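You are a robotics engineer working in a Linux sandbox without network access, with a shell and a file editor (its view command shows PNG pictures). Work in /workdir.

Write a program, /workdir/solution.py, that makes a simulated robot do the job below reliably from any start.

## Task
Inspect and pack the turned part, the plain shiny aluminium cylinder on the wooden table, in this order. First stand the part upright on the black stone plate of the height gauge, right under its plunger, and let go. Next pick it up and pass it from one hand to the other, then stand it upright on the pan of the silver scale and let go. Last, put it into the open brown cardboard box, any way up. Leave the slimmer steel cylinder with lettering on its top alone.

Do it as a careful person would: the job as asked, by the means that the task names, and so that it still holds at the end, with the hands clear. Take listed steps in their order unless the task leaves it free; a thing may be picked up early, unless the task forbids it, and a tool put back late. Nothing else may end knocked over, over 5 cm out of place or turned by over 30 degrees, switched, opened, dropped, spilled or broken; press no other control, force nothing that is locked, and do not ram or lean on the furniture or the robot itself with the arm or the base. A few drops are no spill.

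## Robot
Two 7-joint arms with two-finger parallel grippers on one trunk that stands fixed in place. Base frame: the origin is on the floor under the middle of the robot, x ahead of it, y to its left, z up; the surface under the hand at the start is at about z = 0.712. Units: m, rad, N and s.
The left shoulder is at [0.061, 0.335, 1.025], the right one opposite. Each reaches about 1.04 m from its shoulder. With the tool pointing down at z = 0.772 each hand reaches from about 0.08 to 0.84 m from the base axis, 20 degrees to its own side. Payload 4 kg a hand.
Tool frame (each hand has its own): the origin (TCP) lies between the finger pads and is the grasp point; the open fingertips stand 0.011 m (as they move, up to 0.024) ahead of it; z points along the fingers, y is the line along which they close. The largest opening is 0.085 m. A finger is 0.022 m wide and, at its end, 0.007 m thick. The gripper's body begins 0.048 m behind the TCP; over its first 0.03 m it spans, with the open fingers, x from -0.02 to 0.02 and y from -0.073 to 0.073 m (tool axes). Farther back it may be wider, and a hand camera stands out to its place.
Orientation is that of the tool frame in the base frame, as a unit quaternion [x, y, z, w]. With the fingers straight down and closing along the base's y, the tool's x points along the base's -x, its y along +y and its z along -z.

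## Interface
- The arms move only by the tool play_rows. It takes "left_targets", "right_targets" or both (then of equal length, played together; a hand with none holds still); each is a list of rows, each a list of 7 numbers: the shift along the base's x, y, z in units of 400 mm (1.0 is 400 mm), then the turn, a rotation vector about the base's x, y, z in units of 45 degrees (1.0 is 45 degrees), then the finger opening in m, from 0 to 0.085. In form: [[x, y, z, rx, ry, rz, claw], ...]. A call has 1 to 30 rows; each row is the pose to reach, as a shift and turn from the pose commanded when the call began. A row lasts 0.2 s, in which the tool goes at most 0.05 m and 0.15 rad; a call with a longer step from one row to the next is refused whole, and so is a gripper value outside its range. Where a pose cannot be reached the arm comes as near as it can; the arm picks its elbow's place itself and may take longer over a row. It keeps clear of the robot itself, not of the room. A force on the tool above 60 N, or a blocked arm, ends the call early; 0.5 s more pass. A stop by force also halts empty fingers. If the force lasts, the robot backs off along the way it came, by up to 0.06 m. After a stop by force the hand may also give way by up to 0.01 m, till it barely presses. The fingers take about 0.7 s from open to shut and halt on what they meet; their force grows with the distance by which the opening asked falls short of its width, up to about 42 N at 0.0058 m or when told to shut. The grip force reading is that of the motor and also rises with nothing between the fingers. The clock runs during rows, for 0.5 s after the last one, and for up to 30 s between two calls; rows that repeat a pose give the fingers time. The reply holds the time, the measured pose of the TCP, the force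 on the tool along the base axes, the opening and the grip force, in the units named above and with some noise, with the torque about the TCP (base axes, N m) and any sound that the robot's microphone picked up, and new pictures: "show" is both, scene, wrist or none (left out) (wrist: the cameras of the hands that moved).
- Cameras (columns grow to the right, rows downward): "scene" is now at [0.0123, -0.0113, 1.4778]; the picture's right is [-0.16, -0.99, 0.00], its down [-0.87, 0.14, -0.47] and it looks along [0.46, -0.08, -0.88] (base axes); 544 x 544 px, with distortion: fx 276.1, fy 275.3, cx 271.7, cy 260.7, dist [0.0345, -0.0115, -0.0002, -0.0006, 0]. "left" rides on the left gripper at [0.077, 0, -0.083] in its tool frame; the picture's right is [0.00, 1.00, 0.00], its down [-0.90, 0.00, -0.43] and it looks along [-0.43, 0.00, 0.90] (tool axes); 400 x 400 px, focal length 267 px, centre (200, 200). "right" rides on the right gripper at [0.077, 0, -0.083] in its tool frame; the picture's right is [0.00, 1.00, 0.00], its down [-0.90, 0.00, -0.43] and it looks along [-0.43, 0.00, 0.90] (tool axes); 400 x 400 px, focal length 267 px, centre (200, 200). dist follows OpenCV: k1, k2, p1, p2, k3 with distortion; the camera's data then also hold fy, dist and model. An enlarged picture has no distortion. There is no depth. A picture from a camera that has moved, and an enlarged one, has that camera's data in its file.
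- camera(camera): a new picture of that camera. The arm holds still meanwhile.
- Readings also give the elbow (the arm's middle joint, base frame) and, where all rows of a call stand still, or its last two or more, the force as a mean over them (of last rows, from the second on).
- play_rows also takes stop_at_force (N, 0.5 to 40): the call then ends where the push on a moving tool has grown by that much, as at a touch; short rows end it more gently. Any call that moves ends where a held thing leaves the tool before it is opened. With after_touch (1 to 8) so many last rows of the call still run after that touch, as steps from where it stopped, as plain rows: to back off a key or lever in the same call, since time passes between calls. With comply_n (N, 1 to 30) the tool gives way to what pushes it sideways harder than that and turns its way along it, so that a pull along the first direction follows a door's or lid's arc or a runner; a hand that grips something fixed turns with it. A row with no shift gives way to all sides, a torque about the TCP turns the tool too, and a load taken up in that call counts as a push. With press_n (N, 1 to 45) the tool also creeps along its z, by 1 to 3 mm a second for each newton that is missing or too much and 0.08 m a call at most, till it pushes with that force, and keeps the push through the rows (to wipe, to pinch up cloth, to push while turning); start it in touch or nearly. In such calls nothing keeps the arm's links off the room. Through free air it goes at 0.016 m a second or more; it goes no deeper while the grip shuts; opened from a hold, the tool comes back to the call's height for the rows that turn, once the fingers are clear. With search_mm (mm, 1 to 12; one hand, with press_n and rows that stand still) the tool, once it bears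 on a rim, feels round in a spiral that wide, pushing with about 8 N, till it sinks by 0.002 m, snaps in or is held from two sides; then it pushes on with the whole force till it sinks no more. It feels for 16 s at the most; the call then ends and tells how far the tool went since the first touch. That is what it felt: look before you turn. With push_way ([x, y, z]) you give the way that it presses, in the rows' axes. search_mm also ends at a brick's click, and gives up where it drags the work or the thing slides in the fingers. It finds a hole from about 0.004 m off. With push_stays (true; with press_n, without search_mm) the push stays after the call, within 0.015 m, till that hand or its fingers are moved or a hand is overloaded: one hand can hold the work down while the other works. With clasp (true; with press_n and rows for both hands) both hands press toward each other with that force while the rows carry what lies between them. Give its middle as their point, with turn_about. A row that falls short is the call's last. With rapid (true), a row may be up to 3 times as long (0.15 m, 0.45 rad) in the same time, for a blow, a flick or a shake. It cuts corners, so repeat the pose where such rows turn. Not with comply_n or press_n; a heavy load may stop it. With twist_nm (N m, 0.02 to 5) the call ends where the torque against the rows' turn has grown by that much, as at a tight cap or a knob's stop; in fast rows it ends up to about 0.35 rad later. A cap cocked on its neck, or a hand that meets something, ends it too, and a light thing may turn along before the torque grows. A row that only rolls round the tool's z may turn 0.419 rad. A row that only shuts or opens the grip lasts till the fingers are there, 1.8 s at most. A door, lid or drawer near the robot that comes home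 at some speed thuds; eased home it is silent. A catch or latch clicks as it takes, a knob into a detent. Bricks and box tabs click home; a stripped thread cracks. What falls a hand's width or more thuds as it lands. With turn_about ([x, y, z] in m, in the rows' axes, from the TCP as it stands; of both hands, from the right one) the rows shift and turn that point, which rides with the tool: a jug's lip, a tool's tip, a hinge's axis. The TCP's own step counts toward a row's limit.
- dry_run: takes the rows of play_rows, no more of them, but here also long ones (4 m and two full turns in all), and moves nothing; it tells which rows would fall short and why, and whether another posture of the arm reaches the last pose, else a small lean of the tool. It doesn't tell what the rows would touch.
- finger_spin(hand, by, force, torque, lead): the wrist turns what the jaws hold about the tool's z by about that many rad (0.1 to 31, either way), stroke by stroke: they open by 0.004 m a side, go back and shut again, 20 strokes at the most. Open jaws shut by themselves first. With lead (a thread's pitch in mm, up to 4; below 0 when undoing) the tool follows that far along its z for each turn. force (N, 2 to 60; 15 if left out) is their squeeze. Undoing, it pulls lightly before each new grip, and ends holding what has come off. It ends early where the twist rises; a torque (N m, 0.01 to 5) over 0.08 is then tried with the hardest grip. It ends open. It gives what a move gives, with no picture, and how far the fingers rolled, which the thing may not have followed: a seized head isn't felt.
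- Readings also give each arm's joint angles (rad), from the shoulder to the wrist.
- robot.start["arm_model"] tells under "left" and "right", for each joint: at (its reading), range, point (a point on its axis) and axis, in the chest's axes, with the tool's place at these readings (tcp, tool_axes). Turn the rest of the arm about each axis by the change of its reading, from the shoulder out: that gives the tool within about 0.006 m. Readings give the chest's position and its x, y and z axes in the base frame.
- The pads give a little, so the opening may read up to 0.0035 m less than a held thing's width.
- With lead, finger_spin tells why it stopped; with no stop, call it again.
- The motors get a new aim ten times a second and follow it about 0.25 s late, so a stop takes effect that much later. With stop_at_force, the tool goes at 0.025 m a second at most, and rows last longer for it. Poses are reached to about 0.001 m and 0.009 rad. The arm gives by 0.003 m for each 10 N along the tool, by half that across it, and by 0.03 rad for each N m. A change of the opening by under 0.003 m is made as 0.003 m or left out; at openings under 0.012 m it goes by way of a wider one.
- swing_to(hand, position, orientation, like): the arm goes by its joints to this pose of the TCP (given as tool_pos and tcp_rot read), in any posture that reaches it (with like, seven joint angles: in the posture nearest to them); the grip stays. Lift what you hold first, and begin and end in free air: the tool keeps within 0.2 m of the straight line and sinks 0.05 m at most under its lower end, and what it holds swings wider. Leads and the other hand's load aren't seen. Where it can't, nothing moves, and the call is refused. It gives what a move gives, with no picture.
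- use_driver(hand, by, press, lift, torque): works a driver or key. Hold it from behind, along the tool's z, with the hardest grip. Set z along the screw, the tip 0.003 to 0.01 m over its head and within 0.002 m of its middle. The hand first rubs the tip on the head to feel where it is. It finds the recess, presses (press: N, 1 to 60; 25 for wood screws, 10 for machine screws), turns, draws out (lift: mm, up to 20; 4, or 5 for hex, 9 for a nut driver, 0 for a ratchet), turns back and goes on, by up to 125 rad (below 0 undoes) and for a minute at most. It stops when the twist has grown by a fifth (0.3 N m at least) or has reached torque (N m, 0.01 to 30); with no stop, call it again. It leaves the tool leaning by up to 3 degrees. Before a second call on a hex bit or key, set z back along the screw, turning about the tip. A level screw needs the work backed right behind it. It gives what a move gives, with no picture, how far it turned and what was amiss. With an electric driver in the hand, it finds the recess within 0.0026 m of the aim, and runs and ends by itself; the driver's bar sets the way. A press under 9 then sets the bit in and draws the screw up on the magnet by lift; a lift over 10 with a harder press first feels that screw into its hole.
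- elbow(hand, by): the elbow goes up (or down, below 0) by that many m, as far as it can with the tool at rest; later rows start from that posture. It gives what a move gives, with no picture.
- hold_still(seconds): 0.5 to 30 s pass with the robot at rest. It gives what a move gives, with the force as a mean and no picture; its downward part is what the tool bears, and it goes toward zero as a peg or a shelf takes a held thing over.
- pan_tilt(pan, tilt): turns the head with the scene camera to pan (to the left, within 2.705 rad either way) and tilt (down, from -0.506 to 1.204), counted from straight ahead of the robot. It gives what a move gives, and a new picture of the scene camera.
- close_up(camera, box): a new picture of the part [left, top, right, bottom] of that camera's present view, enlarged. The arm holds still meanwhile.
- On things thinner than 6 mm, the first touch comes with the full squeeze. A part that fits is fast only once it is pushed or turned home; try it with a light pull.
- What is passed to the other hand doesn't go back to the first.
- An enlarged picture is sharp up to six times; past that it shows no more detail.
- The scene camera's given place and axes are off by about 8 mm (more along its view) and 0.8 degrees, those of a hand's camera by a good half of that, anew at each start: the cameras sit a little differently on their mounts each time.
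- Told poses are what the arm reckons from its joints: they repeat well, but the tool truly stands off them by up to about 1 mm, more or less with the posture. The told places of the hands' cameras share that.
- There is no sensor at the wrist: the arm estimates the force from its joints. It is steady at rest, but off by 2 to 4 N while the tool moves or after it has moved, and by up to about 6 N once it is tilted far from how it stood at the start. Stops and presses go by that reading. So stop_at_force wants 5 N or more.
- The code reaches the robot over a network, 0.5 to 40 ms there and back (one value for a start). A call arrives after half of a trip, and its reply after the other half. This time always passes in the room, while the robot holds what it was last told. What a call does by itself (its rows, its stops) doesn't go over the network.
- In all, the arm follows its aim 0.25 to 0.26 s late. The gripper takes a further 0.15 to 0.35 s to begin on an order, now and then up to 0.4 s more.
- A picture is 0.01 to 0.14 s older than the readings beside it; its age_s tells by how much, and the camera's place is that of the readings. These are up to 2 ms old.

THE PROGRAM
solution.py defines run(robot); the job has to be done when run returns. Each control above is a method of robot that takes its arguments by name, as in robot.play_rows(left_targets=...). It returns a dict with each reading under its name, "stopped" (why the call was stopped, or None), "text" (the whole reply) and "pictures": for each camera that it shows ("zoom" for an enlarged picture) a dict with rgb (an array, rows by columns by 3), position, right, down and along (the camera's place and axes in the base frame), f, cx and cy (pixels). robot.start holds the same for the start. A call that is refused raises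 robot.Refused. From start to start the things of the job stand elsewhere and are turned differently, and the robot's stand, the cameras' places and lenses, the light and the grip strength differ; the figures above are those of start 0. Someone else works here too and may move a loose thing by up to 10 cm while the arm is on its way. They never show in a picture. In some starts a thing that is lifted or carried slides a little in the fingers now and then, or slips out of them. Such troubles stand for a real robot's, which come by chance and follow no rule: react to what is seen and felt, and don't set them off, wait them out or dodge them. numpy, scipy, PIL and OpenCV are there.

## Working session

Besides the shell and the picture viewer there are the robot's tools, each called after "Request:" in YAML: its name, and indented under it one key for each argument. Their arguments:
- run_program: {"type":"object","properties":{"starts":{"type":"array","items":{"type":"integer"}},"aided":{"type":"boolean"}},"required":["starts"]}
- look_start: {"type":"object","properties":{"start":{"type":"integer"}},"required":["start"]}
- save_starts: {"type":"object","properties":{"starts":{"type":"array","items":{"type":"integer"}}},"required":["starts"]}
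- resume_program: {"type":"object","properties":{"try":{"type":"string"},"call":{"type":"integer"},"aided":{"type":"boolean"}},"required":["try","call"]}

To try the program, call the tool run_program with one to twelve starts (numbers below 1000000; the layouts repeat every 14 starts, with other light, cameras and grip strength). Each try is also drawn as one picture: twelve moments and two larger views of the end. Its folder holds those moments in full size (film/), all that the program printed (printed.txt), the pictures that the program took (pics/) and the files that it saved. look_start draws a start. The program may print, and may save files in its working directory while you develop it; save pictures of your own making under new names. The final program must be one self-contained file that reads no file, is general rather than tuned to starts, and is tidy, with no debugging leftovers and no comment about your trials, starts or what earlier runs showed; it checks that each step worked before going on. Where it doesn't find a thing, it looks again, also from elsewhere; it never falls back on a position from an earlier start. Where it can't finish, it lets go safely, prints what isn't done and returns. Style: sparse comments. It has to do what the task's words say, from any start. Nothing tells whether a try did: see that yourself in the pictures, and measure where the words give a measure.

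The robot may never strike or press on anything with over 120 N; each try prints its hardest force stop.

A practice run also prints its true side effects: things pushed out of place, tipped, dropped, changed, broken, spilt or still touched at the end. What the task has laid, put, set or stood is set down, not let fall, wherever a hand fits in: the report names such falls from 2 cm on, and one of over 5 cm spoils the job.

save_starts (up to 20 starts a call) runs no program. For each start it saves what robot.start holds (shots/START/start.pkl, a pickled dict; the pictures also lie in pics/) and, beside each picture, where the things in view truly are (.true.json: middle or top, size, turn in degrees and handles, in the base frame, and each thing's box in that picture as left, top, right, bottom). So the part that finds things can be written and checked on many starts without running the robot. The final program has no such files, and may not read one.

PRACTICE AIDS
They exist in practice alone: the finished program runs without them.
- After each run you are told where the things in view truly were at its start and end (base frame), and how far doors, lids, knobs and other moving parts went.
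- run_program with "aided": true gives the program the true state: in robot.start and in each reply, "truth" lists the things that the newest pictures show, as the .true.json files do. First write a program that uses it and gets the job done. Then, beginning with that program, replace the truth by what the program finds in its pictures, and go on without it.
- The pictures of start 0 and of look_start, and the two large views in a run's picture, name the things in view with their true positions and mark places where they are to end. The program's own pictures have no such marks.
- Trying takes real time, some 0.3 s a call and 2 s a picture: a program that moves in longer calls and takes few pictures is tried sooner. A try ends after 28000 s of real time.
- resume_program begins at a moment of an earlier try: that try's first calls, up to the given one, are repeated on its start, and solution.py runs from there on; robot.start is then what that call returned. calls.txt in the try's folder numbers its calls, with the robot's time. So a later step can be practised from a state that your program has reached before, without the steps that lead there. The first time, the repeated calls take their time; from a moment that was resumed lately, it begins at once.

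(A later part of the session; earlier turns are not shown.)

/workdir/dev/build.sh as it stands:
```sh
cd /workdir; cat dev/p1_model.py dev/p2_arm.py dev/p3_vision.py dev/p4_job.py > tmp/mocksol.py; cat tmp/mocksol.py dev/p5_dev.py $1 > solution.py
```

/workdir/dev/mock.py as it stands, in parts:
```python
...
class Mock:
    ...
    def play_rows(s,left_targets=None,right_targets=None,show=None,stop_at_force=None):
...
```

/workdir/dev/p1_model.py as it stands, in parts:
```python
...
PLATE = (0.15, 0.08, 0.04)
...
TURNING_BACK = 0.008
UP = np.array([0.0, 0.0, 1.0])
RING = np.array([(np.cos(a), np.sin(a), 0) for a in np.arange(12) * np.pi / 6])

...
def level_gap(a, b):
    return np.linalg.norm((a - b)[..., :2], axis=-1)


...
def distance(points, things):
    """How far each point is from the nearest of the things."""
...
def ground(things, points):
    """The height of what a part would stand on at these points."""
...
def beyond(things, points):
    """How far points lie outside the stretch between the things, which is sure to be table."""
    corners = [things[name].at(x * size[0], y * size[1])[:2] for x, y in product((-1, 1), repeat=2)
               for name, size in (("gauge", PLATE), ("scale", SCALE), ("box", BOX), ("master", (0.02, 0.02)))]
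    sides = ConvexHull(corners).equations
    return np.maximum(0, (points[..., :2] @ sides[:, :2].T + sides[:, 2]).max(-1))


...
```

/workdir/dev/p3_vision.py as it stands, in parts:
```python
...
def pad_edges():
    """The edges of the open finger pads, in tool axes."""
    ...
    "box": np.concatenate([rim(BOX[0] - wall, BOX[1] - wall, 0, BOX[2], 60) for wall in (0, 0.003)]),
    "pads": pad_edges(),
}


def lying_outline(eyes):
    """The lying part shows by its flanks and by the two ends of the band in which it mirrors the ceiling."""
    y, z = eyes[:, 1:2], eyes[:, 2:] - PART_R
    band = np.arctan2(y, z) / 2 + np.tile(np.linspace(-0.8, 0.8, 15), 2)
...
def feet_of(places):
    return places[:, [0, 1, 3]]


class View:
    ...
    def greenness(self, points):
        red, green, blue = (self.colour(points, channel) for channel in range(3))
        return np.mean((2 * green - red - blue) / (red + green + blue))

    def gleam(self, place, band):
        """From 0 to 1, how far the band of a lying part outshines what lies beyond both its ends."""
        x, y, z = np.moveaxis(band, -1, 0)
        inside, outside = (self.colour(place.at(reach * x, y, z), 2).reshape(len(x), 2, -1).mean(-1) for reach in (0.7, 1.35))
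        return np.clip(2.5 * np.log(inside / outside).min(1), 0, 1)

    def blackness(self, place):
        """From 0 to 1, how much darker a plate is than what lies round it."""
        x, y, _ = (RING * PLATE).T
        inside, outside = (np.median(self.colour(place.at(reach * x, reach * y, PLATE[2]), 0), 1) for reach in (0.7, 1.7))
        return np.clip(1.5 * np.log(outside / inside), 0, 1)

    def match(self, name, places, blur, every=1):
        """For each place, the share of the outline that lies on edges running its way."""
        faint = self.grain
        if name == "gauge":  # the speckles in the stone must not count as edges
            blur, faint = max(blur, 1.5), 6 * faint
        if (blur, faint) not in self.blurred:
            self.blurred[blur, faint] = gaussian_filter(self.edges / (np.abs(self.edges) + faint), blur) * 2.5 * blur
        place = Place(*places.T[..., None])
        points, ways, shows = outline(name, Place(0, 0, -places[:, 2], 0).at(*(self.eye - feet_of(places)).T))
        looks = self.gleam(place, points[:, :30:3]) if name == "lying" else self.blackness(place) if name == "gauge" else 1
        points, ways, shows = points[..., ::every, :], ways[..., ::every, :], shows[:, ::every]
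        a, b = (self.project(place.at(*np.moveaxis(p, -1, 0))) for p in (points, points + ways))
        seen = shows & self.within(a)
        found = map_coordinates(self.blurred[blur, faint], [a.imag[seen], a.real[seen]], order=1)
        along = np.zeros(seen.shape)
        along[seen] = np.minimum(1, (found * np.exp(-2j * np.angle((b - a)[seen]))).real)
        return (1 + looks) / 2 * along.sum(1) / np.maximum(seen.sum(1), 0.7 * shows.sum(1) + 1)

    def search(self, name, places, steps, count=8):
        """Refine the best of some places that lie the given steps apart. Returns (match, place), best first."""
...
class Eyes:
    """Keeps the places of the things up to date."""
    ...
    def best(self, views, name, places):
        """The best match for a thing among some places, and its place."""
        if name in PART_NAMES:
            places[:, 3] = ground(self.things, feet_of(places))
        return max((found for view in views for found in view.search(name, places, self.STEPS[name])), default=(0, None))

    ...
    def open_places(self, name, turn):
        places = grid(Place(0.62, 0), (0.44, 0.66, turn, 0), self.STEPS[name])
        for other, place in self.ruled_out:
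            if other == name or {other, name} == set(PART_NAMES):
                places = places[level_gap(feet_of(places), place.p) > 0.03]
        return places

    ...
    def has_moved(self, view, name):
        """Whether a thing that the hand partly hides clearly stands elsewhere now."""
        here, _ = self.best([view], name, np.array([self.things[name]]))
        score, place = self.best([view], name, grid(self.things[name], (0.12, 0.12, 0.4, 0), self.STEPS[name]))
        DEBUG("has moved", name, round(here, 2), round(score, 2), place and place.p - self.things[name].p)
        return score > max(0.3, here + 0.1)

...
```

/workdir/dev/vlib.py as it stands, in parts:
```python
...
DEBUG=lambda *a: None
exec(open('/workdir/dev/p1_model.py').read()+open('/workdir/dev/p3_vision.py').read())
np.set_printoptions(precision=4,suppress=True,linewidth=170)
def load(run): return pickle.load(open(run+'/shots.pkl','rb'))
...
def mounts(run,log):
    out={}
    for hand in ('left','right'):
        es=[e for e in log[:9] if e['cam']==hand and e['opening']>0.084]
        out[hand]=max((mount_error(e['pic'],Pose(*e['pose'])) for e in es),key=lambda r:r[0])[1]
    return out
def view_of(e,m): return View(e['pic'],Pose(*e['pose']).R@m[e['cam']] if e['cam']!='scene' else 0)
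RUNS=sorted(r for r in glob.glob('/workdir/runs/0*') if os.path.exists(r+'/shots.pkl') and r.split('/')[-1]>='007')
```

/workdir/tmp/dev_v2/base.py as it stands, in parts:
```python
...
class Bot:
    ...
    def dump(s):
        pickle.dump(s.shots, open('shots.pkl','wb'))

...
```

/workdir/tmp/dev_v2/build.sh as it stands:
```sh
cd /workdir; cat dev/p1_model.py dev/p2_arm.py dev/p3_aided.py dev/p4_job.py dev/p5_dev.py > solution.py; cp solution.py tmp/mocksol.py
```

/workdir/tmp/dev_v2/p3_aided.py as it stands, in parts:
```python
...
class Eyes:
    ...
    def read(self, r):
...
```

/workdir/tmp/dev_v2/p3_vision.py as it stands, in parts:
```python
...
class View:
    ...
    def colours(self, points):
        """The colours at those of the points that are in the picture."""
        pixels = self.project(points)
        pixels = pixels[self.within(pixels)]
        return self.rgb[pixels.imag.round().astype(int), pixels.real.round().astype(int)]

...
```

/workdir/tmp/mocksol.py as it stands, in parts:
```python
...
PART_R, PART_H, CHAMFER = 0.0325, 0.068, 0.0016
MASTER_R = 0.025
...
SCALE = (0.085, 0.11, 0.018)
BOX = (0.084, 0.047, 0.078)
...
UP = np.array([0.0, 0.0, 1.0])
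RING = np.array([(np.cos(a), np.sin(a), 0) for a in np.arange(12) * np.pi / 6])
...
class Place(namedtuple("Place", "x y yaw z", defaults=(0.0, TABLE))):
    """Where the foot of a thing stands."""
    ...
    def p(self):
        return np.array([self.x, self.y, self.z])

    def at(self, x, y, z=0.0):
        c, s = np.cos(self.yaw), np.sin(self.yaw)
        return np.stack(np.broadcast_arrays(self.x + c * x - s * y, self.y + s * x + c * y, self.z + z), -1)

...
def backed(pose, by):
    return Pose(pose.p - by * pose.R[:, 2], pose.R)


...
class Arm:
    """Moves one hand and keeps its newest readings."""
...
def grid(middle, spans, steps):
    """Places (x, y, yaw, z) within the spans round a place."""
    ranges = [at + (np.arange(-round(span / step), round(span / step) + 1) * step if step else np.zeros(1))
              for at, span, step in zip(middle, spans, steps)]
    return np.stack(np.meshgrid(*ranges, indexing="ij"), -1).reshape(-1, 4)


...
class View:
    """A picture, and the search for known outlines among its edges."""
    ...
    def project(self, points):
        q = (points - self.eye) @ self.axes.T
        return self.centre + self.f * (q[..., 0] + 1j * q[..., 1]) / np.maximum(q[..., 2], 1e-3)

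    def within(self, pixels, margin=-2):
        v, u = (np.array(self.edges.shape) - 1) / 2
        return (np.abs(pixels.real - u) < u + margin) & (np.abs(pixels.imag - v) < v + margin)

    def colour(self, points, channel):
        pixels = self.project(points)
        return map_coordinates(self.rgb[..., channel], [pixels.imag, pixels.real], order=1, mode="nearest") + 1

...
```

View /workdir/tmp/a.png

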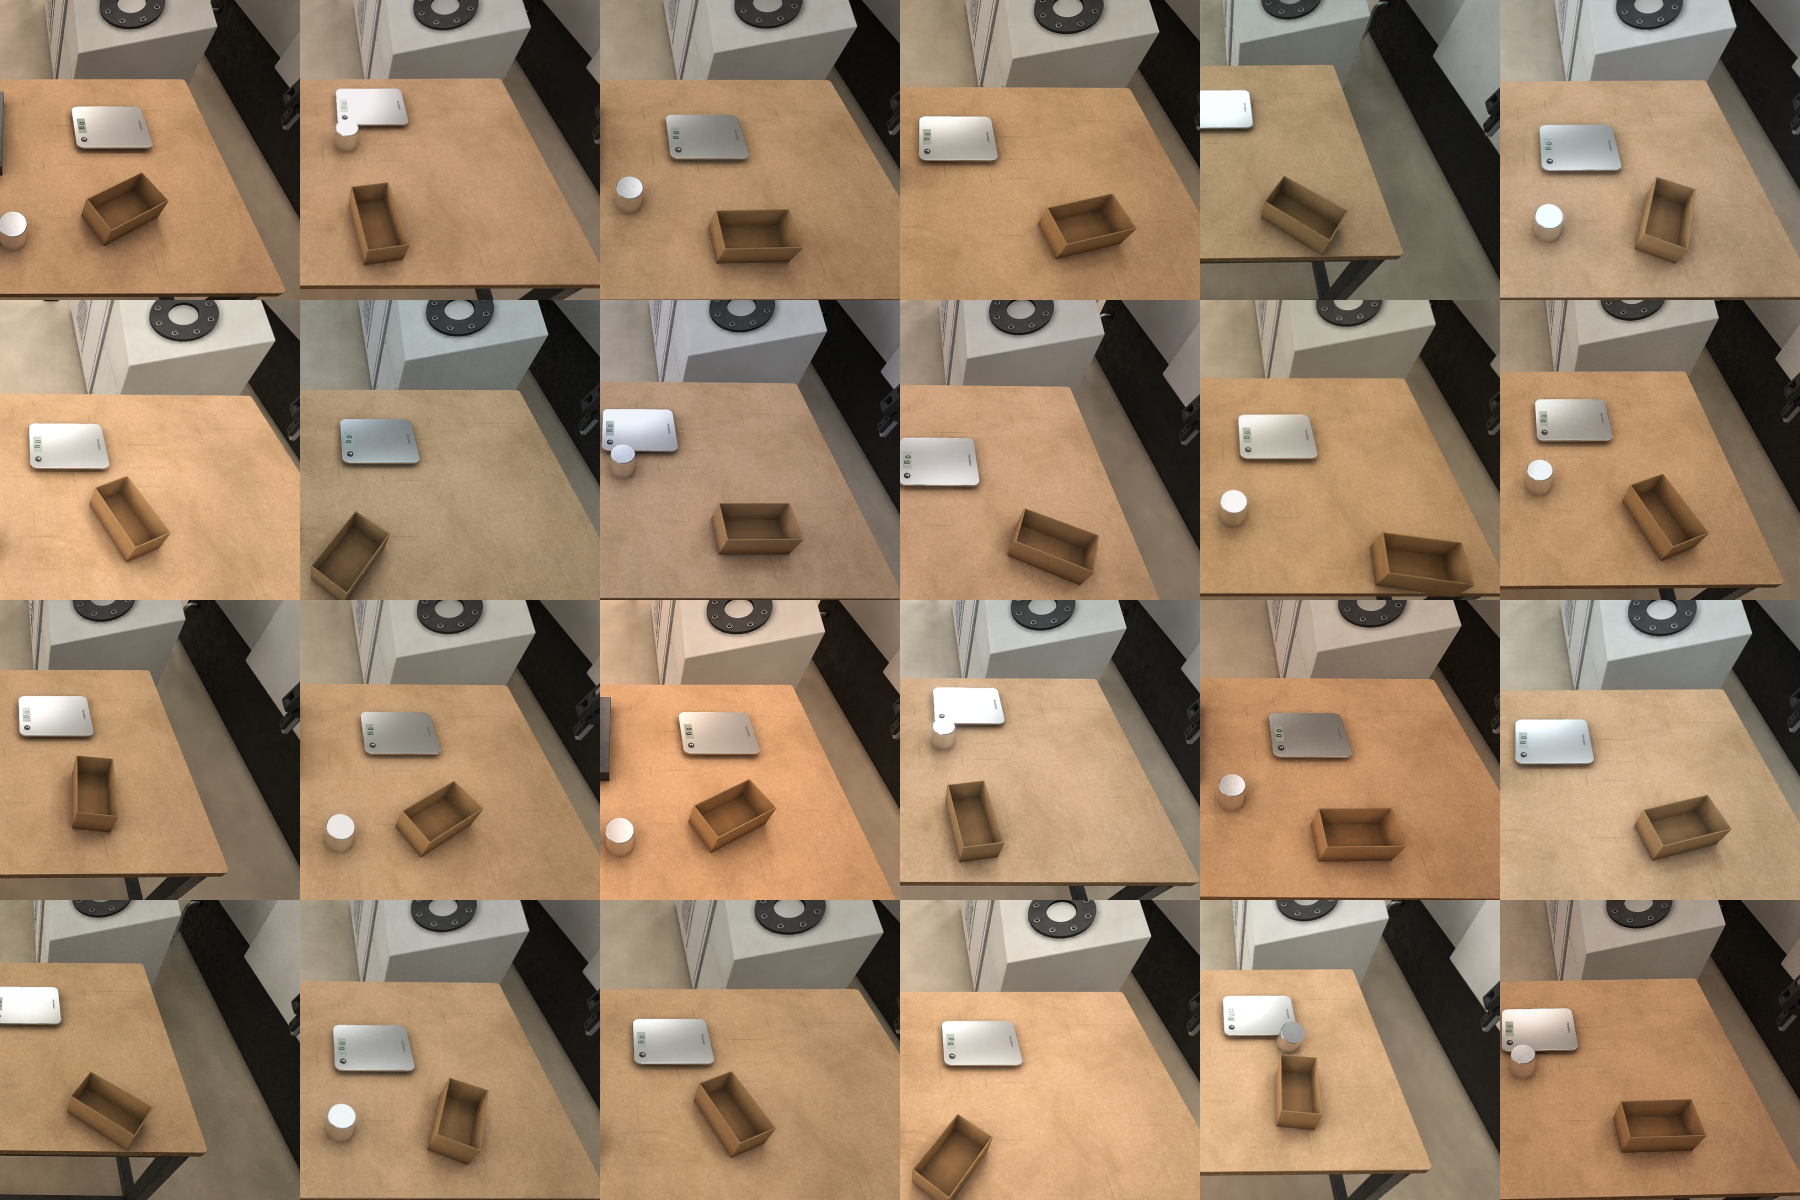

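```bash
cd /workdir; cat > dev/g11.py <<'EOF'
exec(open('/workdir/dev/vlib.py').read())
keep=pickle.load(open('/workdir/tmp/first.pkl','rb'))
def pale(v,place,size=SCALE):
    x,y,_=(RING*size).T
    pts=[place.at(r*x,r*y,size[2]) for r in (0.7,1.7)]
    a,b=(np.median(np.log(v.colour(p,2)/v.colour(p,0))) for p in pts)
    return a,b
A=[];B=[]
for run,log in keep:
    true=Place(*log[0]['true']['scale'])
    v=View(log[2]['pic']); A.append(pale(v,true))
    v=View(log[4]['pic']); B.append(pale(v,true))
for X in (A,B):
    X=np.array(X); print(np.percentile(X[:,0],[0,5,50,100]),np.percentile(X[:,1],[0,5,50,100]),np.sort(X[:,0]-X[:,1]).round(2))
EOF
python3 dev/g11.py
```

```text
[-0.2174 -0.15   -0.0459  0.076 ] [-0.6666 -0.6341 -0.5158 -0.376 ] [0.43 0.43 0.43 0.44 0.44 0.44 0.44 0.44 0.44 0.44 0.44 0.44 0.45 0.45 0.45 0.45 0.45 0.45 0.45 0.45 0.45 0.46 0.46 0.46 0.46 0.46 0.46 0.46 0.46 0.46 0.46 0.46 0.46
 0.46 0.46 0.46 0.47 0.47 0.47 0.47 0.47 0.47 0.47 0.48 0.48 0.48 0.48 0.48 0.48 0.48 0.48 0.48 0.48 0.48 0.48 0.49 0.49 0.49 0.49 0.49 0.5  0.5  0.51 0.53]
[-0.1896 -0.1209 -0.0499  0.0619] [-0.6889 -0.6033 -0.5173 -0.3735] [0.4  0.42 0.42 0.42 0.43 0.43 0.43 0.44 0.44 0.45 0.45 0.45 0.45 0.45 0.45 0.46 0.46 0.46 0.46 0.46 0.46 0.46 0.46 0.46 0.46 0.46 0.46 0.46 0.46 0.47 0.47 0.47 0.47
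 0.47 0.47 0.47 0.47 0.47 0.47 0.48 0.48 0.48 0.48 0.48 0.48 0.48 0.48 0.48 0.48 0.48 0.48 0.49 0.49 0.49 0.49 0.49 0.5  0.5  0.5  0.51 0.51 0.51 0.53 0.56]
```

```bash
cd /workdir; python3 - <<'EOF'
s=open('dev/p3_vision.py').read()
old=s[s.index('    def blackness(self, place):'):s.index('    def match(self, name')]
new='''    def contrast(self, place, size, weights):
        """From 0 to 1, how far a slab differs from what lies round it, by weights on its logarithmic colours."""
        x, y, _ = (RING * size).T
        rings = (place.at(reach * x, reach * y, size[2]) for reach in (0.7, 1.7))
        inside, outside = (np.median(sum(weight * np.log(self.colour(ring, channel)) for channel, weight in weights), 1)
                           for ring in rings)
        return np.clip(inside - outside, 0, 1)

    def looks(self, name, place, points):
        """From 0 to 1, how well the colours at each place suit a thing."""
        if name == "lying":
            return self.gleam(place, points[:, :30:3])
        if name == "gauge":
            return self.contrast(place, PLATE, [(RED, -1.5)])
        if name == "scale":
            return self.contrast(place, SCALE, [(RED, -3), (BLUE, 3)])
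        return 1

'''
s=s.replace(old,new)
s=s.replace('''        looks = self.gleam(place, points[:, :30:3]) if name == "lying" else self.blackness(place) if name == "gauge" else 1
''','''        looks = self.looks(name, place, points)
''')
s=s.replace("y, z), 2).reshape","y, z), BLUE).reshape").replace("for channel in range(3))","for channel in (RED, GREEN, BLUE))")
open('dev/p3_vision.py','w').write(s)
s=open('dev/p1_model.py').read()
s=s.replace('UP = np.array([0.0, 0.0, 1.0])\n','RED, GREEN, BLUE = range(3)\nUP = np.array([0.0, 0.0, 1.0])\n')
open('dev/p1_model.py','w').write(s)
EOF
cat > dev/g12.py <<'EOF'
exec(open('/workdir/dev/vlib.py').read())
keep=pickle.load(open('/workdir/tmp/first.pkl','rb'))[int(sys.argv[1])::2]
out=[]
for run,log in keep:
    views=[View(e['pic']) for e in log[:3]]; eyes=Eyes(None); true={k:Place(*v) for k,v in log[0]['true'].items() if k!='tilt'}
    row={}
    for name,turn in (("gauge", 1.0), ("scale", 1.6), ("box", 1.6), ("master", 0),("part",0)):
        places=eyes.open_places(name,turn); feet=feet_of(places)
        if name=='part':
            places=places[(beyond(eyes.things, feet) < 0.2) & (level_gap(feet, eyes.things["master"].p) > 0.04)]; places[:,3]=ground(eyes.things,feet_of(places))
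        else: places=places[distance(feet,eyes.things)>0.015]
        f=sorted((f for v in views for f in v.search(name,places,eyes.STEPS[name])),reverse=True)
        if name not in true: row[name]=(9,0,None); eyes.things[name]=f[0][1]; continue
        good=[x for x in f if level_gap(x[1].p,true[name].p)<0.04]; bad=[x for x in f if level_gap(x[1].p,true[name].p)>=0.04]
        row[name]=(good[0][0] if good else 0, bad[0][0] if bad else 0, tuple(bad[0][1]) if bad else None)
        eyes.things[name]=good[0][1] if good else true[name]
    out.append((run,row))
pickle.dump(out,open('/workdir/tmp/marg%s.pkl'%sys.argv[1],'wb'))
EOF
export OMP_NUM_THREADS=1; time (python3 dev/g12.py 0 & python3 dev/g12.py 1; wait)
cat > dev/g13.py <<'EOF'
import pickle,numpy as np
out=sum((pickle.load(open('/workdir/tmp/marg%d.pkl'%i,'rb')) for i in (0,1)),[])
for n in out[0][1]:
    a=np.array([r[n][:2] for _,r in out]); print(n,'true',np.percentile(a[:,0],[0,5,50]).round(2),'false',np.percentile(a[:,1],[50,95,100]).round(2),'margin',np.sort(a[:,0]-a[:,1])[:6].round(2))
    for run,r in out:
        if r[n][0]-r[n][1]<0.08: print('   ',run[-12:],np.round(r[n][:2],2),np.round(r[n][2],2))
EOF
python3 dev/g13.py
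```

```text
gauge true [0.53 0.54 0.65] false [0.32 0.55 0.71] margin [0.06 0.08 0.08 0.1  0.11 0.11]
    /020_start65 [0.78 0.71] [0.76 0.11 0.   0.71]
    s/014_start2 [0.65 0.59] [ 0.71  0.21 -0.01  0.71]
scale true [0.46 0.51 0.71] false [0.36 0.49 0.55] margin [0.07 0.11 0.12 0.13 0.17 0.17]
    /016_start33 [0.62 0.55] [ 0.8  -0.04 -1.57  0.71]
box true [0.48 0.5  0.61] false [0.38 0.46 0.5 ] margin [0.04 0.04 0.1  0.1  0.12 0.13]
    /016_start36 [0.48 0.45] [ 0.82 -0.62  0.01  0.71]
    /016_start33 [0.53 0.49] [0.27 0.21 1.57 0.71]
master true [0.53 0.65 9.  ] false [0.   0.53 0.62] margin [0.05 0.06 0.12 0.13 0.18 0.21]
    /020_start59 [0.67 0.62] [0.49 0.67 0.   0.71]
    /015_start31 [0.62 0.56] [0.5  0.63 0.   0.71]
part true [0.42 0.49 0.72] false [0.36 0.46 0.51] margin [0.05 0.1  0.12 0.15 0.16 0.2 ]
    /018_start25 [0.42 0.37] [0.55 0.36 0.   0.71]
real	7m31.345s
user	14m47.037s
sys	0m2.625s
```

```bash
cd /workdir; cat > dev/g11.py <<'EOF'
exec(open('/workdir/dev/vlib.py').read())
keep=pickle.load(open('/workdir/tmp/first.pkl','rb'))
def con(v,place,size):
    x,y,_=(RING*size).T
    pts=[place.at(r*x,r*y,size[2]) for r in (0.7,1.7)]
    out=[]
    for w in ((1,0,0),(0,0,1),(-1,0,1)):
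        a,b=(np.median(sum(k*np.log(v.colour(p,c)) for c,k in enumerate(w))) for p in pts); out.append(a-b)
    return out
R={}
for run,log in keep:
    for k,e in enumerate(log):
        v=None
        for name,size in (('box',BOX),('master',(MASTER_R,MASTER_R,PART_H))):
            if name not in e['true']: continue
            v=v or View(e['pic']); pl=Place(*e['true'][name])
            if e['cam']=='scene':
                if name=='master':
                    if not v.within(v.project(pl.p+PART_H*UP),-20): continue
                    pl=v.search(name,grid(pl,(0.03,0.03,0,0),(0.004,0.004,0,0)),(0.004,0.004,0,0))[0][1]
                if v.within(v.project(pl.p+0.07*UP),-30): R.setdefault((name,'scene'),[]).append(con(v,pl,size))
            elif k+1<len(log) and log[k+1]['things'].get(name)!=e['things'].get(name):
                R.setdefault((name,'hand'),[]).append(con(v,Place(*log[k+1]['things'][name]),size))
for k,X in R.items(): print(k,len(X)); print(np.percentile(X,[0,5,50,95,100],axis=0).T.round(2))
EOF
python3 dev/g11.py; grep -h "^measure" runs/01[4-9]*/log.txt runs/020*/log.txt | awk '{print $2,$3}' | python3 -c "
import sys,numpy as np
R={}
for l in sys.stdin:
    n,s=l.split(); R.setdefault(n,[]).append(float(s))
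for n,v in R.items(): print(n,len(v),np.sort(v)[:25],np.median(v))"
```

```text
('box', 'scene') 92
[[-0.78 -0.75 -0.6  -0.46 -0.33]
 [-1.1  -1.   -0.85 -0.71 -0.61]
 [-0.29 -0.27 -0.24 -0.21 -0.2 ]]
('box', 'hand') 64
[[-0.87 -0.85 -0.74 -0.64 -0.61]
 [-1.25 -1.16 -1.02 -0.91 -0.88]
 [-0.35 -0.3  -0.28 -0.24 -0.21]]
('master', 'hand') 61
[[-0.58 -0.55 -0.47 -0.22 -0.09]
 [-0.11 -0.09 -0.01  0.26  0.45]
 [ 0.43  0.45  0.47  0.51  0.54]]
('master', 'scene') 43
[[-0.58 -0.45 -0.07  0.08  0.1 ]
 [-0.03  0.06  0.44  0.57  0.62]
 [ 0.46  0.47  0.5   0.54  0.55]]
box 256 [0.43 0.43 0.43 0.44 0.44 0.45 0.45 0.46 0.47 0.47 0.47 0.48 0.48 0.5
 0.5  0.51 0.51 0.51 0.52 0.52 0.53 0.53 0.53 0.53 0.53] 0.62
scale 205 [0.37 0.4  0.4  0.43 0.46 0.49 0.51 0.51 0.51 0.51 0.52 0.53 0.53 0.54
 0.54 0.54 0.54 0.54 0.54 0.54 0.54 0.55 0.55 0.56 0.56] 0.68
gauge 194 [0.43 0.44 0.49 0.49 0.5  0.51 0.51 0.52 0.52 0.52 0.53 0.53 0.53 0.54
 0.54 0.54 0.54 0.54 0.54 0.55 0.55 0.56 0.56 0.56 0.56] 0.63
master 194 [0.66 0.68 0.68 0.69 0.69 0.7  0.71 0.71 0.72 0.72 0.72 0.72 0.72 0.73
 0.73 0.73 0.73 0.73 0.73 0.73 0.73 0.73 0.73 0.74 0.74] 0.8
part 1554 [0.14 0.14 0.15 0.15 0.15 0.16 0.16 0.16 0.16 0.17 0.17 0.18 0.19 0.19
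 0.19 0.19 0.2  0.2  0.2  0.2  0.2  0.21 0.21 0.21 0.21] 0.65
lying 77 [0.16 0.17 0.2  0.21 0.22 0.22 0.22 0.22 0.23 0.24 0.25 0.26 0.27 0.27
 0.27 0.27 0.27 0.27 0.28 0.28 0.28 0.29 0.29 0.3  0.3 ] 0.36
```

```bash
cd /workdir; python3 - <<'EOF'
s=open('dev/p3_vision.py').read()
old=s[s.index('    def looks(self, name'):s.index('    def match(self, name')]
s=s.replace(old,'')
s=s.replace('''        looks = self.looks(name, place, points)
''','''        looks = self.contrast(place, *CONTRASTS[name]) if name in CONTRASTS else 1
        if name == "lying":
            looks = self.gleam(place, points[:, :30:3])
''')
s=s.replace('''    "pads": pad_edges(),
}
''','''    "pads": pad_edges(),
}
# How a thing's top stands out from the wood: its size, and weights on the logarithms of its colours.
SILVER = ((RED, -3), (BLUE, 3))
CONTRASTS = {"gauge": (PLATE, ((RED, -1.5),)), "box": (BOX, ((BLUE, -1.7),)), "scale": (SCALE, SILVER),
             "master": ((MASTER_R, MASTER_R, PART_H), SILVER)}
''')
s=s.replace('how far a slab differs from what lies round it, by weights on its logarithmic colours.','how far a top at each place differs from what lies round it.')
open('dev/p3_vision.py','w').write(s)
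EOF
cat > dev/g14.py <<'EOF'
exec(open('/workdir/dev/vlib.py').read())
# has_moved views and final views
g=np.random.default_rng(int(sys.argv[1])); R={}
for run in [r for r in RUNS if r.split('/')[-1]>='014'][int(sys.argv[1])::2]:
    log=load(run)
    try: m=mounts(run,log)
    except Exception: continue
    for k,e in enumerate(log):
        if e['tag'] not in('weigh','pack'): continue
        name='scale' if e['tag']=='weigh' else 'box'; v=view_of(e,m); eyes=Eyes(None); eyes.things.update({n:Place(*p) for n,p in e['things'].items()})
        if e['hold'] is None:
            R.setdefault('final',[]).append(eyes.best([v],'box',grid(eyes.things['box'],(0.13,0.13,0.5,0),eyes.STEPS['box']))[0]); continue
        pl=eyes.things[name]
        here,_=eyes.best([v],name,np.array([pl])); sc,p=eyes.best([v],name,grid(pl,(0.12,0.12,0.4,0),eyes.STEPS[name]))
        size,w=CONTRASTS[name]; c=v.contrast(Place(*np.array([pl]).T[...,None]),size,w)[0]
        a=g.uniform(0,6.3); r=g.uniform(0.04,0.1); eyes.things[name]=pl._replace(x=pl.x+r*np.cos(a),y=pl.y+r*np.sin(a))
        R.setdefault(name,[]).append((here,sc,sc-here,c,eyes.has_moved(v,name)))
        if sc>max(0.3,here+0.1): print('moved',run,k,name,here,sc,p.p-pl.p,np.array(e['true'][name])-pl)
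print(np.sort(R.pop('final')).round(2)[:10])
for n,X in R.items(): print(n,len(X),np.mean(np.array(X)[:,4])); print(np.percentile(X,[0,5,50,95,100],axis=0).T.round(2)[:4])
EOF
export OMP_NUM_THREADS=1; time (python3 dev/g14.py 0 > tmp/o0 & python3 dev/g14.py 1 > tmp/o1; wait); cat tmp/o0 tmp/o1
```

```text
[0.47 0.53 0.55 0.55 0.56 0.57 0.58 0.59 0.6  0.6 ]
scale 27 0.5925925925925926
[[ 0.09  0.24  0.33  0.48  0.6 ]
 [ 0.17  0.18  0.31  0.48  0.6 ]
 [-0.16 -0.1   0.    0.05  0.09]
 [ 0.53  0.88  1.    1.    1.  ]]
box 27 0.8518518518518519
[[ 0.16  0.28  0.35  0.42  0.45]
 [ 0.15  0.24  0.35  0.42  0.45]
 [-0.05 -0.    0.    0.    0.  ]
 [ 0.    1.    1.    1.    1.  ]]
[0.47 0.5  0.53 0.54 0.56 0.56 0.56 0.56 0.58 0.58]
scale 30 0.8
[[ 0.2   0.22  0.38  0.51  0.59]
 [ 0.2   0.25  0.38  0.51  0.59]
 [-0.04 -0.02  0.    0.05  0.06]
 [ 0.53  0.9   1.    1.    1.  ]]
box 26 0.8076923076923077
[[ 0.15  0.21  0.34  0.44  0.53]
 [ 0.15  0.22  0.33  0.43  0.51]
 [-0.03 -0.02  0.    0.    0.02]
 [ 0.    0.43  1.    1.    1.  ]]
real	1m1.262s
user	1m56.518s
sys	0m2.193s
```

```bash
cd /workdir; grep -v "^pic" runs/020_start64/log.txt | sed -n 30,110p | cut -c1-220; grep -c "fell short" runs/0{14,15,16,19,20}*/printed.txt | grep -v ":0"
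```

```text
measure part 0.66 [0.7615 0.0317 0.     0.712 ]
measure part 0.55 [0.7615 0.0322 0.     0.712 ]
grip 0.0648 37.1
hold left 0.54 [-0.0005 -0.     -0.0019] at [0.762  0.0329 0.7746] t 160.3
hold left 0.49 [ 0.0008 -0.0003  0.0019] at [0.7624 0.0782 0.7657] t 161.4
hold left 0.57 [0.     0.0005 0.    ] at [0.7699 0.1719 0.769 ] t 162.9
hold left 0.55 [0.     0.0003 0.0004] at [0.7716 0.2183 0.7692] t 164.1
hold left 0.58 [ 0.0002 -0.0003  0.    ] at [0.7714 0.2187 0.7524] t 168.5
set down True [-0.0002  0.0002  0.0004]
side grip -34.64190137804324 [-0.5827  1.1334 -0.4886  1.9144  0.8932 -0.7496  0.1797]
measure part 0.63 [0.7727 0.2192 0.     0.752 ]
measure part 0.67 [0.7727 0.219  0.     0.752 ]
measure part 0.48 [0.7737 0.2192 0.     0.752 ]
grip 0.0648 37.2
hold left 0.58 [ 0.0003 -0.0009 -0.0011] at [0.7737 0.2192 0.752 ] t 185.4
measure part 0.55 [0.8882 0.2196 0.     0.752 ]
confirm [-0.0012  0.0006  0.    ]
side grip -34.64190137804324 [-0.467   1.2087 -0.4774  1.4983  1.1452 -0.5676 -0.2166]
side grip -34.64190137804324 [-0.467   1.2087 -0.4774  1.4983  1.1452 -0.5676 -0.2166]
measure part 0.55 [0.8882 0.2198 0.     0.752 ]
measure part 0.63 [0.8885 0.2198 0.     0.752 ]
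measure part 0.46 [0.889  0.2196 0.     0.752 ]
grip 0.0648 37.2
hold left 0.56 [ 0.0011  0.0004 -0.0011] at [0.889  0.2196 0.752 ] t 203.8
hold left 0.56 [-0.0004  0.      0.0002] at [0.7726 0.2186 0.7507] t 209.4
meeting [0.72  0.03  0.762] [-90.  52.  30.] [-0.0147  1.0843 -0.5054  0.7659 -0.2193  1.2075 -1.7116]
hold left 0.59 [ 0.0004 -0.0006 -0.0002] at [0.7715 0.2193 0.7708] t 216.5
hold left 0.58 [0.0006 0.0009 0.    ] at [0.7622 0.1794 0.7692] t 217.7
hold left 0.54 [0.0008 0.0004 0.0002] at [0.7361 0.0865 0.7714] t 220.1
hold left 0.64 [ 0.0002  0.0004 -0.    ] at [0.7204 0.0307 0.7573] t 221.4
hold left 0.58 [-0.0001  0.0005  0.0002] at [0.7192 0.029  0.7626] t 222.2
hold left 0.54 [ 0.     -0.0001 -0.0002] at [0.7191 0.0295 0.7628] t 222.2
hold right 0.42 [-0.0025  0.0015  0.0008] at [0.7212 0.029  0.7634] t 234.7
hold right 0.49 [0.     0.001  0.0004] at [0.718  0.0307 0.7268] t 235.8
hold right 0.46 [ 0.      0.0003 -0.0004] at [ 0.7098 -0.0372  0.7283] t 237.3
hold right 0.44 [-0.0002 -0.0005  0.0004] at [ 0.7009 -0.1062  0.7278] t 238.7
hold right 0.47 [-0.001  -0.0008 -0.0199] at [ 0.719  -0.1581  0.7317] t 241.2
TROUBLE the part has slid in the right hand 232.9 241.2
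hold right 0.47 [ 0.  0. -0.] at [ 0.7179 -0.1588  0.7118] t 242.5
survey part [(np.float64(0.49), array([ 0.6905, -0.161 ,  0.    ,  0.712 ])), (0.55, array([ 0.7179, -0.1588,  0.    ,  0.712 ]))]
measure box 0.67 [ 0.4435 -0.147   0.1381  0.712 ]
measure scale 0.4 [ 0.9331 -0.5363  0.      0.712 ]
measure scale 0.43 [ 0.9244 -0.5319 -0.0081  0.712 ]
measure part 0.69 [ 0.7194 -0.1628  0.      0.712 ]
measure gauge 0.67 [0.8519 0.2188 0.0063 0.712 ]
measure master 0.74 [0.532  0.1995 0.     0.712 ]
top grip right [50.     14.6613] True 0.02 [-0.2451  0.7319 -0.7099  2.0127 -1.0508 -0.4444  1.2598]
measure part 0.69 [ 0.7189 -0.1618  0.      0.712 ]
measure part 0.63 [ 0.7184 -0.1616  0.      0.712 ]
measure part 0.71 [ 0.7184 -0.1603  0.      0.712 ]
grip 0.0644 37.7
hold right 0.63 [ 0.0002 -0.0018 -0.0004] at [ 0.7186 -0.1602  0.728 ] t 341.0
hold right 0.65 [-0.0002  0.0005  0.0004] at [ 0.7039 -0.23    0.7278] t 342.3
hold right 0.66 [ 0.0005 -0.0008 -0.0004] at [ 0.6898 -0.2995  0.7274] t 343.6
hold right 0.64 [-0.0005  0.0005  0.    ] at [ 0.676  -0.3685  0.7276] t 344.8
hold right 0.63 [-0.0002 -0.0002  0.    ] at [ 0.6624 -0.4395  0.7286] t 346.1
hold right 0.59 [-0.0002  0.      0.    ] at [ 0.7289 -0.4663  0.7281] t 347.4
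hold right 0.62 [0.0005 0.0002 0.    ] at [ 0.7913 -0.4964  0.7519] t 349.4
hold right 0.7 [-0.0002 -0.0002 -0.    ] at [ 0.8813 -0.5303  0.7532] t 351.6
TROUBLE the right arm fell short 326.3 352.8
STOPPED stopped in row 3 (right hand): the arm was blocked; the commanded pose is now the measured one 0.0644
hold right 0.58 [0.0018 0.0002 0.0004] at [ 0.9103 -0.5483  0.7121] t 354.4
survey part [(np.float64(0.31), array([0.849 , 0.3995, 0.    , 0.712 ])), (0.55, array([ 0.9149, -0.5477,  0.    ,  0.73  ]))]
measure box 0.69 [ 0.444  -0.147   0.1462  0.712 ]
measure scale 0.68 [ 0.8725 -0.1831  0.      0.712 ]
measure part 0.74 [ 0.9139 -0.5512  0.      0.712 ]
measure gauge 0.68 [0.8519 0.2187 0.0063 0.712 ]
measure master 0.8 [0.532  0.1995 0.     0.712 ]
top grip right [ 50.     -14.1854] True 0.02 [-0.522   0.9997 -0.5528  1.2424  1.0763  0.4287 -0.7622]
measure part 0.68 [ 0.9139 -0.5497  0.      0.712 ]
measure part 0.62 [ 0.9139 -0.549   0.      0.712 ]
measure part 0.62 [ 0.9144 -0.5487  0.      0.712 ]
grip 0.0644 37.8
TROUBLE the right arm fell short 431.4 443.4
hold right 0.69 [ 0.0007 -0.0002 -0.0004] at [ 0.9106 -0.5468  0.7126] t 444.5
survey part [(np.float64(0.32), array([0.849, 0.4  , 0.   , 0.712])), (0.55, array([ 0.9164, -0.5495,  0.    ,  0.712 ]))]
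measure box 0.68 [ 0.444  -0.147   0.1381  0.712 ]
measure scale 0.66 [ 0.8725 -0.1819  0.      0.712 ]
measure part 0.76 [ 0.9149 -0.5515  0.      0.712 ]
measure gauge 0.68 [0.8519 0.2194 0.0063 0.712 ]
measure master 0.78 [0.532  0.1995 0.     0.712 ]
runs/019_start53/printed.txt:1
runs/020_start64/printed.txt:9
```

```bash
cd /workdir; export OMP_NUM_THREADS=1; time (python3 dev/g12.py 0 & python3 dev/g12.py 1; wait); python3 dev/g13.py
```

```text
gauge true [0.53 0.54 0.65] false [0.32 0.55 0.71] margin [0.06 0.08 0.08 0.1  0.11 0.11]
    /020_start65 [0.78 0.71] [0.76 0.11 0.   0.71]
    s/014_start2 [0.65 0.59] [ 0.71  0.21 -0.01  0.71]
scale true [0.46 0.51 0.71] false [0.36 0.49 0.55] margin [0.07 0.11 0.12 0.13 0.17 0.17]
    /016_start33 [0.62 0.55] [ 0.8  -0.04 -1.57  0.71]
box true [0.48 0.5  0.61] false [0.33 0.43 0.5 ] margin [0.14 0.15 0.15 0.16 0.17 0.17]
master true [0.53 0.65 9.  ] false [0.   0.36 0.38] margin [0.17 0.27 0.32 0.32 0.33 0.34]
part true [0.42 0.49 0.72] false [0.36 0.46 0.51] margin [0.05 0.1  0.12 0.15 0.16 0.2 ]
    /018_start25 [0.42 0.37] [0.55 0.36 0.   0.71]
real	8m58.550s
user	17m36.817s
sys	0m2.714s
```

```bash
cd /workdir; grep -n "" runs/020_start64/calls.txt | awk -F: '$1>1' | grep -n -i -B3 -A3 "35[23]\.\|44[23]\." | cut -c1-260 | head -40; grep -v "^pic" runs/019_start53/log.txt | grep -B14 -A6 "fell short" | cut -c1-200; grep -v "^pic" runs/020_start64/log.txt | grep "top grip\|TROUBLE\|STOPPED" | cut -c1-200
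```

```text
208-209:209 349.4 s camera
209-210:210 351.6 s play_rows
210-211:211 351.6 s camera
211:212:212 352.8 s play_rows
212-213:213 354.4 s play_rows
213-214:214 354.4 s camera
214-215:215 356.0 s play_rows
--
253-254:254 437.7 s camera
254-255:255 440.7 s play_rows
255-256:256 440.7 s camera
256:257:257 442.5 s play_rows
257:258:258 443.4 s play_rows
258-259:259 444.5 s play_rows
259-260:260 444.5 s camera
260-261:261 445.3 s play_rows
measure lying 0.42 [0.6897 0.103  1.5625 0.712 ]
turning grip 4.704092653589793 0.005 0.25 [65. 90.] False 0.035 [0.6897 0.103  0.746 ]
measure lying 0.36 [0.6897 0.1027 4.7041 0.712 ]
measure lying 0.28 [0.6286 0.1259 3.6416 0.712 ]
take again False None
measure lying 0.63 [0.5949 0.1222 3.3541 0.712 ]
turning grip 3.354092653589793 0.012 0 [55. 90.] False 0.035 [0.5949 0.1022 0.746 ]
measure lying 0.41 [0.5922 0.1225 3.3291 0.712 ]
measure lying 0.35 [0.5907 0.1214 3.3791 0.712 ]
measure lying 0.59 [0.5484 0.1102 3.5541 0.712 ]
take again False [-0.0424 -0.0112  0.    ]
grip 0.0651 30.5
STOPPED stopped in row 6 (left hand): the held thing left the tool; the commanded pose is now the measured one 0.0548
TROUBLE the part slipped out of the left hand 166.2 125.8
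TROUBLE the left arm fell short 176.8 169.0
survey part [(np.float64(0.4), array([0.554, 0.382, 0.   , 0.712])), (0.55, array([0.5905, 0.1121, 0.    , 0.712 ]))]
measure box 0.62 [ 0.4945 -0.216  -0.1138  0.712 ]
measure scale 0.64 [ 0.7887 -0.1475  0.      0.712 ]
measure gauge 0.61 [ 0.7706  0.2525 -0.0063  0.712 ]
measure master 0.81 [0.4505 0.2335 0.     0.712 ]
measure part 0.27 [0.4525 0.2256 0.     0.712 ]
top grip left [ 60.    -32.685] True 0.02 [ 0.259   0.8853 -0.5862  1.3412  0.8248  0.592  -0.5704]
top grip left [ 60.     -27.5747] True 0.02 [ 0.1682  0.8845 -0.5876  1.3439  0.8272  0.5912 -0.5725]
TROUBLE the part has slid in the left hand 84.3 52.8
top grip left [ 75.    -23.383] True 0.02 [ 0.2138  1.0055 -0.5256  0.8676  0.5081  1.1028 -0.228 ]
TROUBLE the part has slid in the right hand 232.9 241.2
top grip right [50.     14.6613] True 0.02 [-0.2451  0.7319 -0.7099  2.0127 -1.0508 -0.4444  1.2598]
TROUBLE the right arm fell short 326.3 352.8
STOPPED stopped in row 3 (right hand): the arm was blocked; the commanded pose is now the measured one 0.0644
top grip right [ 50.     -14.1854] True 0.02 [-0.522   0.9997 -0.5528  1.2424  1.0763  0.4287 -0.7622]
TROUBLE the right arm fell short 431.4 443.4
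top grip right [ 50.     -14.1904] True 0.02 [-0.5209  1.0014 -0.5521  1.2378  1.0713  0.4299 -0.7567]
TROUBLE the right arm fell short 515.5 527.9
top grip right [ 50.     -14.1793] True 0.02 [-0.5202  1.0022 -0.5518  1.2357  1.069   0.4304 -0.7541]
TROUBLE the right arm fell short 599.4 611.5
top grip right [ 50.     -14.2954] True 0.02 [-0.5206  1.0046 -0.5509  1.2294  1.0622  0.4321 -0.7466]
TROUBLE the right arm fell short 681.3 693.4
top grip right [ 50.     -14.3458] True 0.02 [-0.5211  1.0052 -0.5507  1.2279  1.0605  0.4326 -0.7447]
TROUBLE the right arm fell short 765.0 777.3
top grip right [ 50.     -14.3138] True 0.02 [-0.5195  1.0067 -0.5501  1.2237  1.056   0.4337 -0.7397]
TROUBLE the right arm fell short 850.0 862.9
top grip right [ 50.    -14.295] True 0.02 [-0.5183  1.008  -0.5496  1.2202  1.0523  0.4347 -0.7355]
TROUBLE the right arm fell short 935.7 949.0
top grip right [ 50.     -14.3528] True 0.02 [-0.518   1.0099 -0.5489  1.2152  1.047   0.436  -0.7296]
TROUBLE the right arm fell short 1023.6 1035.5
```

```bash
cd /workdir; cat > dev/ex3.py <<'EOF'

def run(robot):
    arm=Arm(robot,'right'); print(robot.start['text']); arm.claw=0.0
    p=arm.pose; print('wrist dist',np.linalg.norm(backed(p,arm.chain.lengths[2]).p-arm.chain.shoulder), arm.chain.lengths, arm.chain.limits.tolist())
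    rows=[[0,0,0.016/0.4,0,0,0,0.0]]
    print(robot.dry_run(right_targets=rows)['text'])
    r=robot.play_rows(right_targets=rows,show='none'); print(r['text'])
    rows=[[0,0,0.0,0,0,0,0.0]]
    r=robot.play_rows(right_targets=rows,show='none'); print(r['text'])
    rows=[[-0.02/0.4,0,0.016/0.4,0,0,0,0.0]]
    r=robot.play_rows(right_targets=rows,show='both'); print(r['text'])
EOF
sh dev/build.sh dev/ex3.py
```

```text
(no output)
```

Request:
resume_program:
  try: "020_start64"
  call: 257
  aided: true

```text
start 64: the program ran to its end; ended at 445 s after 4 calls; force stops 0; side effects: part is still touched; picture: runs/021_start64/film.png
truly, at the start (base frame, m): turned aluminium part middle [0.726, -0.092, 0.746], turned -146.0 degrees; measuring spot top [0.887, 0.22, 0.752], turned -180.0 degrees; bench scale pan top [0.872, -0.198, 0.73], turned 180.0 degrees; small shipping box middle [0.441, -0.146, 0.751], turned -172.0 degrees; steel setting master middle [0.532, 0.2, 0.746], turned 180.0 degrees
truly, at the end (base frame, m): turned aluminium part middle [0.89, -0.548, 0.76], turned 94.0 degrees; measuring spot top [0.887, 0.22, 0.752], turned -180.0 degrees; bench scale pan top [0.872, -0.198, 0.73], turned 180.0 degrees; small shipping box middle [0.441, -0.146, 0.751], turned -172.0 degrees; bench scale middle [0.872, -0.18, 0.721], turned 180.0 degrees
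truly, parts that move: bench scale tare button slides from 0 (shut) to 2 (open) mm: -0 at the start, -0 to -0 on the way, -0 at the end
pening: 0.0848
left_grasp_force: 0.1
left_joint angles: [-1.318, 0.36, -1.189, 1.543, 0.333, 1.459, -0.178]
left_elbow: [0.0869, 0.4701, 1.421]
right_tool_pos: [0.9105, -0.5474, 0.7569]
right_tcp_rot: [0.935, -0.116, 0.332, 0.04]
right_wrist_force: [2.1, -1.4, -9.3]
right_ft_torque: [-0.18, -0.01, 0.16]
right_opening: 0.0644
right_grasp_force: 37.6
right_joint angles: [-0.426, 1.353, -0.585, 0.75, 0.941, 0.513, -0.466]
right_elbow: [0.4312, -0.5049, 1.119]
right joints allow a turn about the tool's z of: [3.491, -3.665]
chest position: [0.0001, -0.0001, 1.0246]
chest axes: [[1.0, 0.0, -0.0002], [0.0, 1.0, 0.0001], [0.0002, -0.0001, 1.0]]
head pan, tilt: [0.002, 0.901]
stops so far: 1
time: 443.9
left_tool_pos: [0.3999, 0.4999, 1.0803]
left_tcp_rot: [0.989, 0.147, 0.003, 0.001]
left_wrist_force: [-1.7, 0.0, 1.1]
left_mean force: [-1.62, -0.05, 1.07]
left_ft_torque: [0.05, -0.21, 0.07]
left_opening: 0.0848
left_grasp_force: 0.0
left_joint angles: [-1.318, 0.36, -1.189, 1.543, 0.333, 1.459, -0.178]
left_elbow: [0.0869, 0.4701, 1.421]
right_tool_pos: [0.9104, -0.5474, 0.7565]
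right_tcp_rot: [0.935, -0.116, 0.333, 0.041]
right_wrist_force: [1.3, -0.1, -9.3]
right_mean force: [1.25, -0.28, -8.92]
right_ft_torque: [-0.24, -0.01, 0.12]
right_opening: 0.0644
right_grasp_force: 37.8
right_joint angles: [-0.424, 1.353, -0.581, 0.754, 0.942, 0.51, -0.469]
right_elbow: [0.4312, -0.5049, 1.119]
right joints allow a turn about the tool's z of: [3.491, -3.665]
chest position: [0.0002, -0.0001, 1.0246]
chest axes: [[1.0, 0.0, -0.0002], [0.0, 1.0, 0.0001], [0.0002, -0.0001, 1.0]]
head pan, tilt: [0.002, 0.901]
stops so far: 1
time: 444.7
left_tool_pos: [0.3999, 0.4998, 1.0803]
left_tcp_rot: [0.989, 0.147, 0.003, 0.001]
left_wrist_force: [-1.3, -1.1, 0.6]
left_ft_torque: [0.14, -0.31, 0.03]
left_opening: 0.0848
left_grasp_force: 0.1
left_joint angles: [-1.318, 0.36, -1.189, 1.543, 0.333, 1.459, -0.178]
left_elbow: [0.0869, 0.4701, 1.421]
right_tool_pos: [0.889, -0.5477, 0.7701]
right_tcp_rot: [0.935, -0.116, 0.331, 0.04]
right_wrist_force: [0.4, -1.2, -10.4]
right_ft_torque: [-0.22, -0.33, 0.29]
right_opening: 0.0644
right_grasp_force: 37.8
right_joint angles: [-0.461, 1.281, -0.571, 0.892, 1.0, 0.473, -0.56]
right_elbow: [0.4179, -0.514, 1.1481]
right joints allow a turn about the tool's z of: [3.665, -3.665]
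chest position: [0.0002, -0.0001, 1.0246]
chest axes: [[1.0, 0.0, -0.0002], [0.0, 1.0, 0.0001], [0.0002, -0.0001, 1.0]]
head pan, tilt: [0.002, 0.901]
stops so far: 1
```

```bash
cd /workdir; grep -v "^left_\|^chest\|^head" runs/021_start64/printed.txt | head -40 | cut -c1-400
```

```text
time: 442.5
right_tool_pos: [0.9135, -0.549, 0.7557]
right_tcp_rot: [0.933, -0.116, 0.339, 0.041]
right_wrist_force: [0.1, -2.4, -3.0]
right_mean force: [0.29, -2.13, -2.96]
right_ft_torque: [-0.03, -0.04, 0.32]
right_opening: 0.0644
right_grasp_force: 37.9
right_joint angles: [-0.424, 1.36, -0.578, 0.75, 0.951, 0.494, -0.478]
right_elbow: [0.432, -0.505, 1.117]
right joints allow a turn about the tool's z of: [3.491, -3.665]
stops so far: 1
wrist dist 0.6819756214852746 [0.4207 0.3144 0.3095] [[-3.05433, 3.05433], [-2.19911, 2.19911], [-3.05433, 3.05433], [0.03491, 2.53073], [-3.05433, 3.05433], [-2.04204, 2.04204], [-3.05433, 3.05433]]
every row is in reach
time: 443.2
right_tool_pos: [0.9105, -0.5474, 0.7569]
right_tcp_rot: [0.935, -0.116, 0.332, 0.04]
right_wrist_force: [2.1, -1.4, -9.3]
right_ft_torque: [-0.18, -0.01, 0.16]
right_opening: 0.0644
right_grasp_force: 37.6
right_joint angles: [-0.426, 1.353, -0.585, 0.75, 0.941, 0.513, -0.466]
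right_elbow: [0.4312, -0.5049, 1.119]
right joints allow a turn about the tool's z of: [3.491, -3.665]
stops so far: 1
time: 443.9
right_tool_pos: [0.9104, -0.5474, 0.7565]
right_tcp_rot: [0.935, -0.116, 0.333, 0.041]
right_wrist_force: [1.3, -0.1, -9.3]
right_mean force: [1.25, -0.28, -8.92]
right_ft_torque: [-0.24, -0.01, 0.12]
right_opening: 0.0644
right_grasp_force: 37.8
right_joint angles: [-0.424, 1.353, -0.581, 0.754, 0.942, 0.51, -0.469]
right_elbow: [0.4312, -0.5049, 1.119]
right joints allow a turn about the tool's z of: [3.491, -3.665]
stops so far: 1
time: 444.7
right_tool_pos: [0.889, -0.5477, 0.7701]
right_tcp_rot: [0.935, -0.116, 0.331, 0.04]
```

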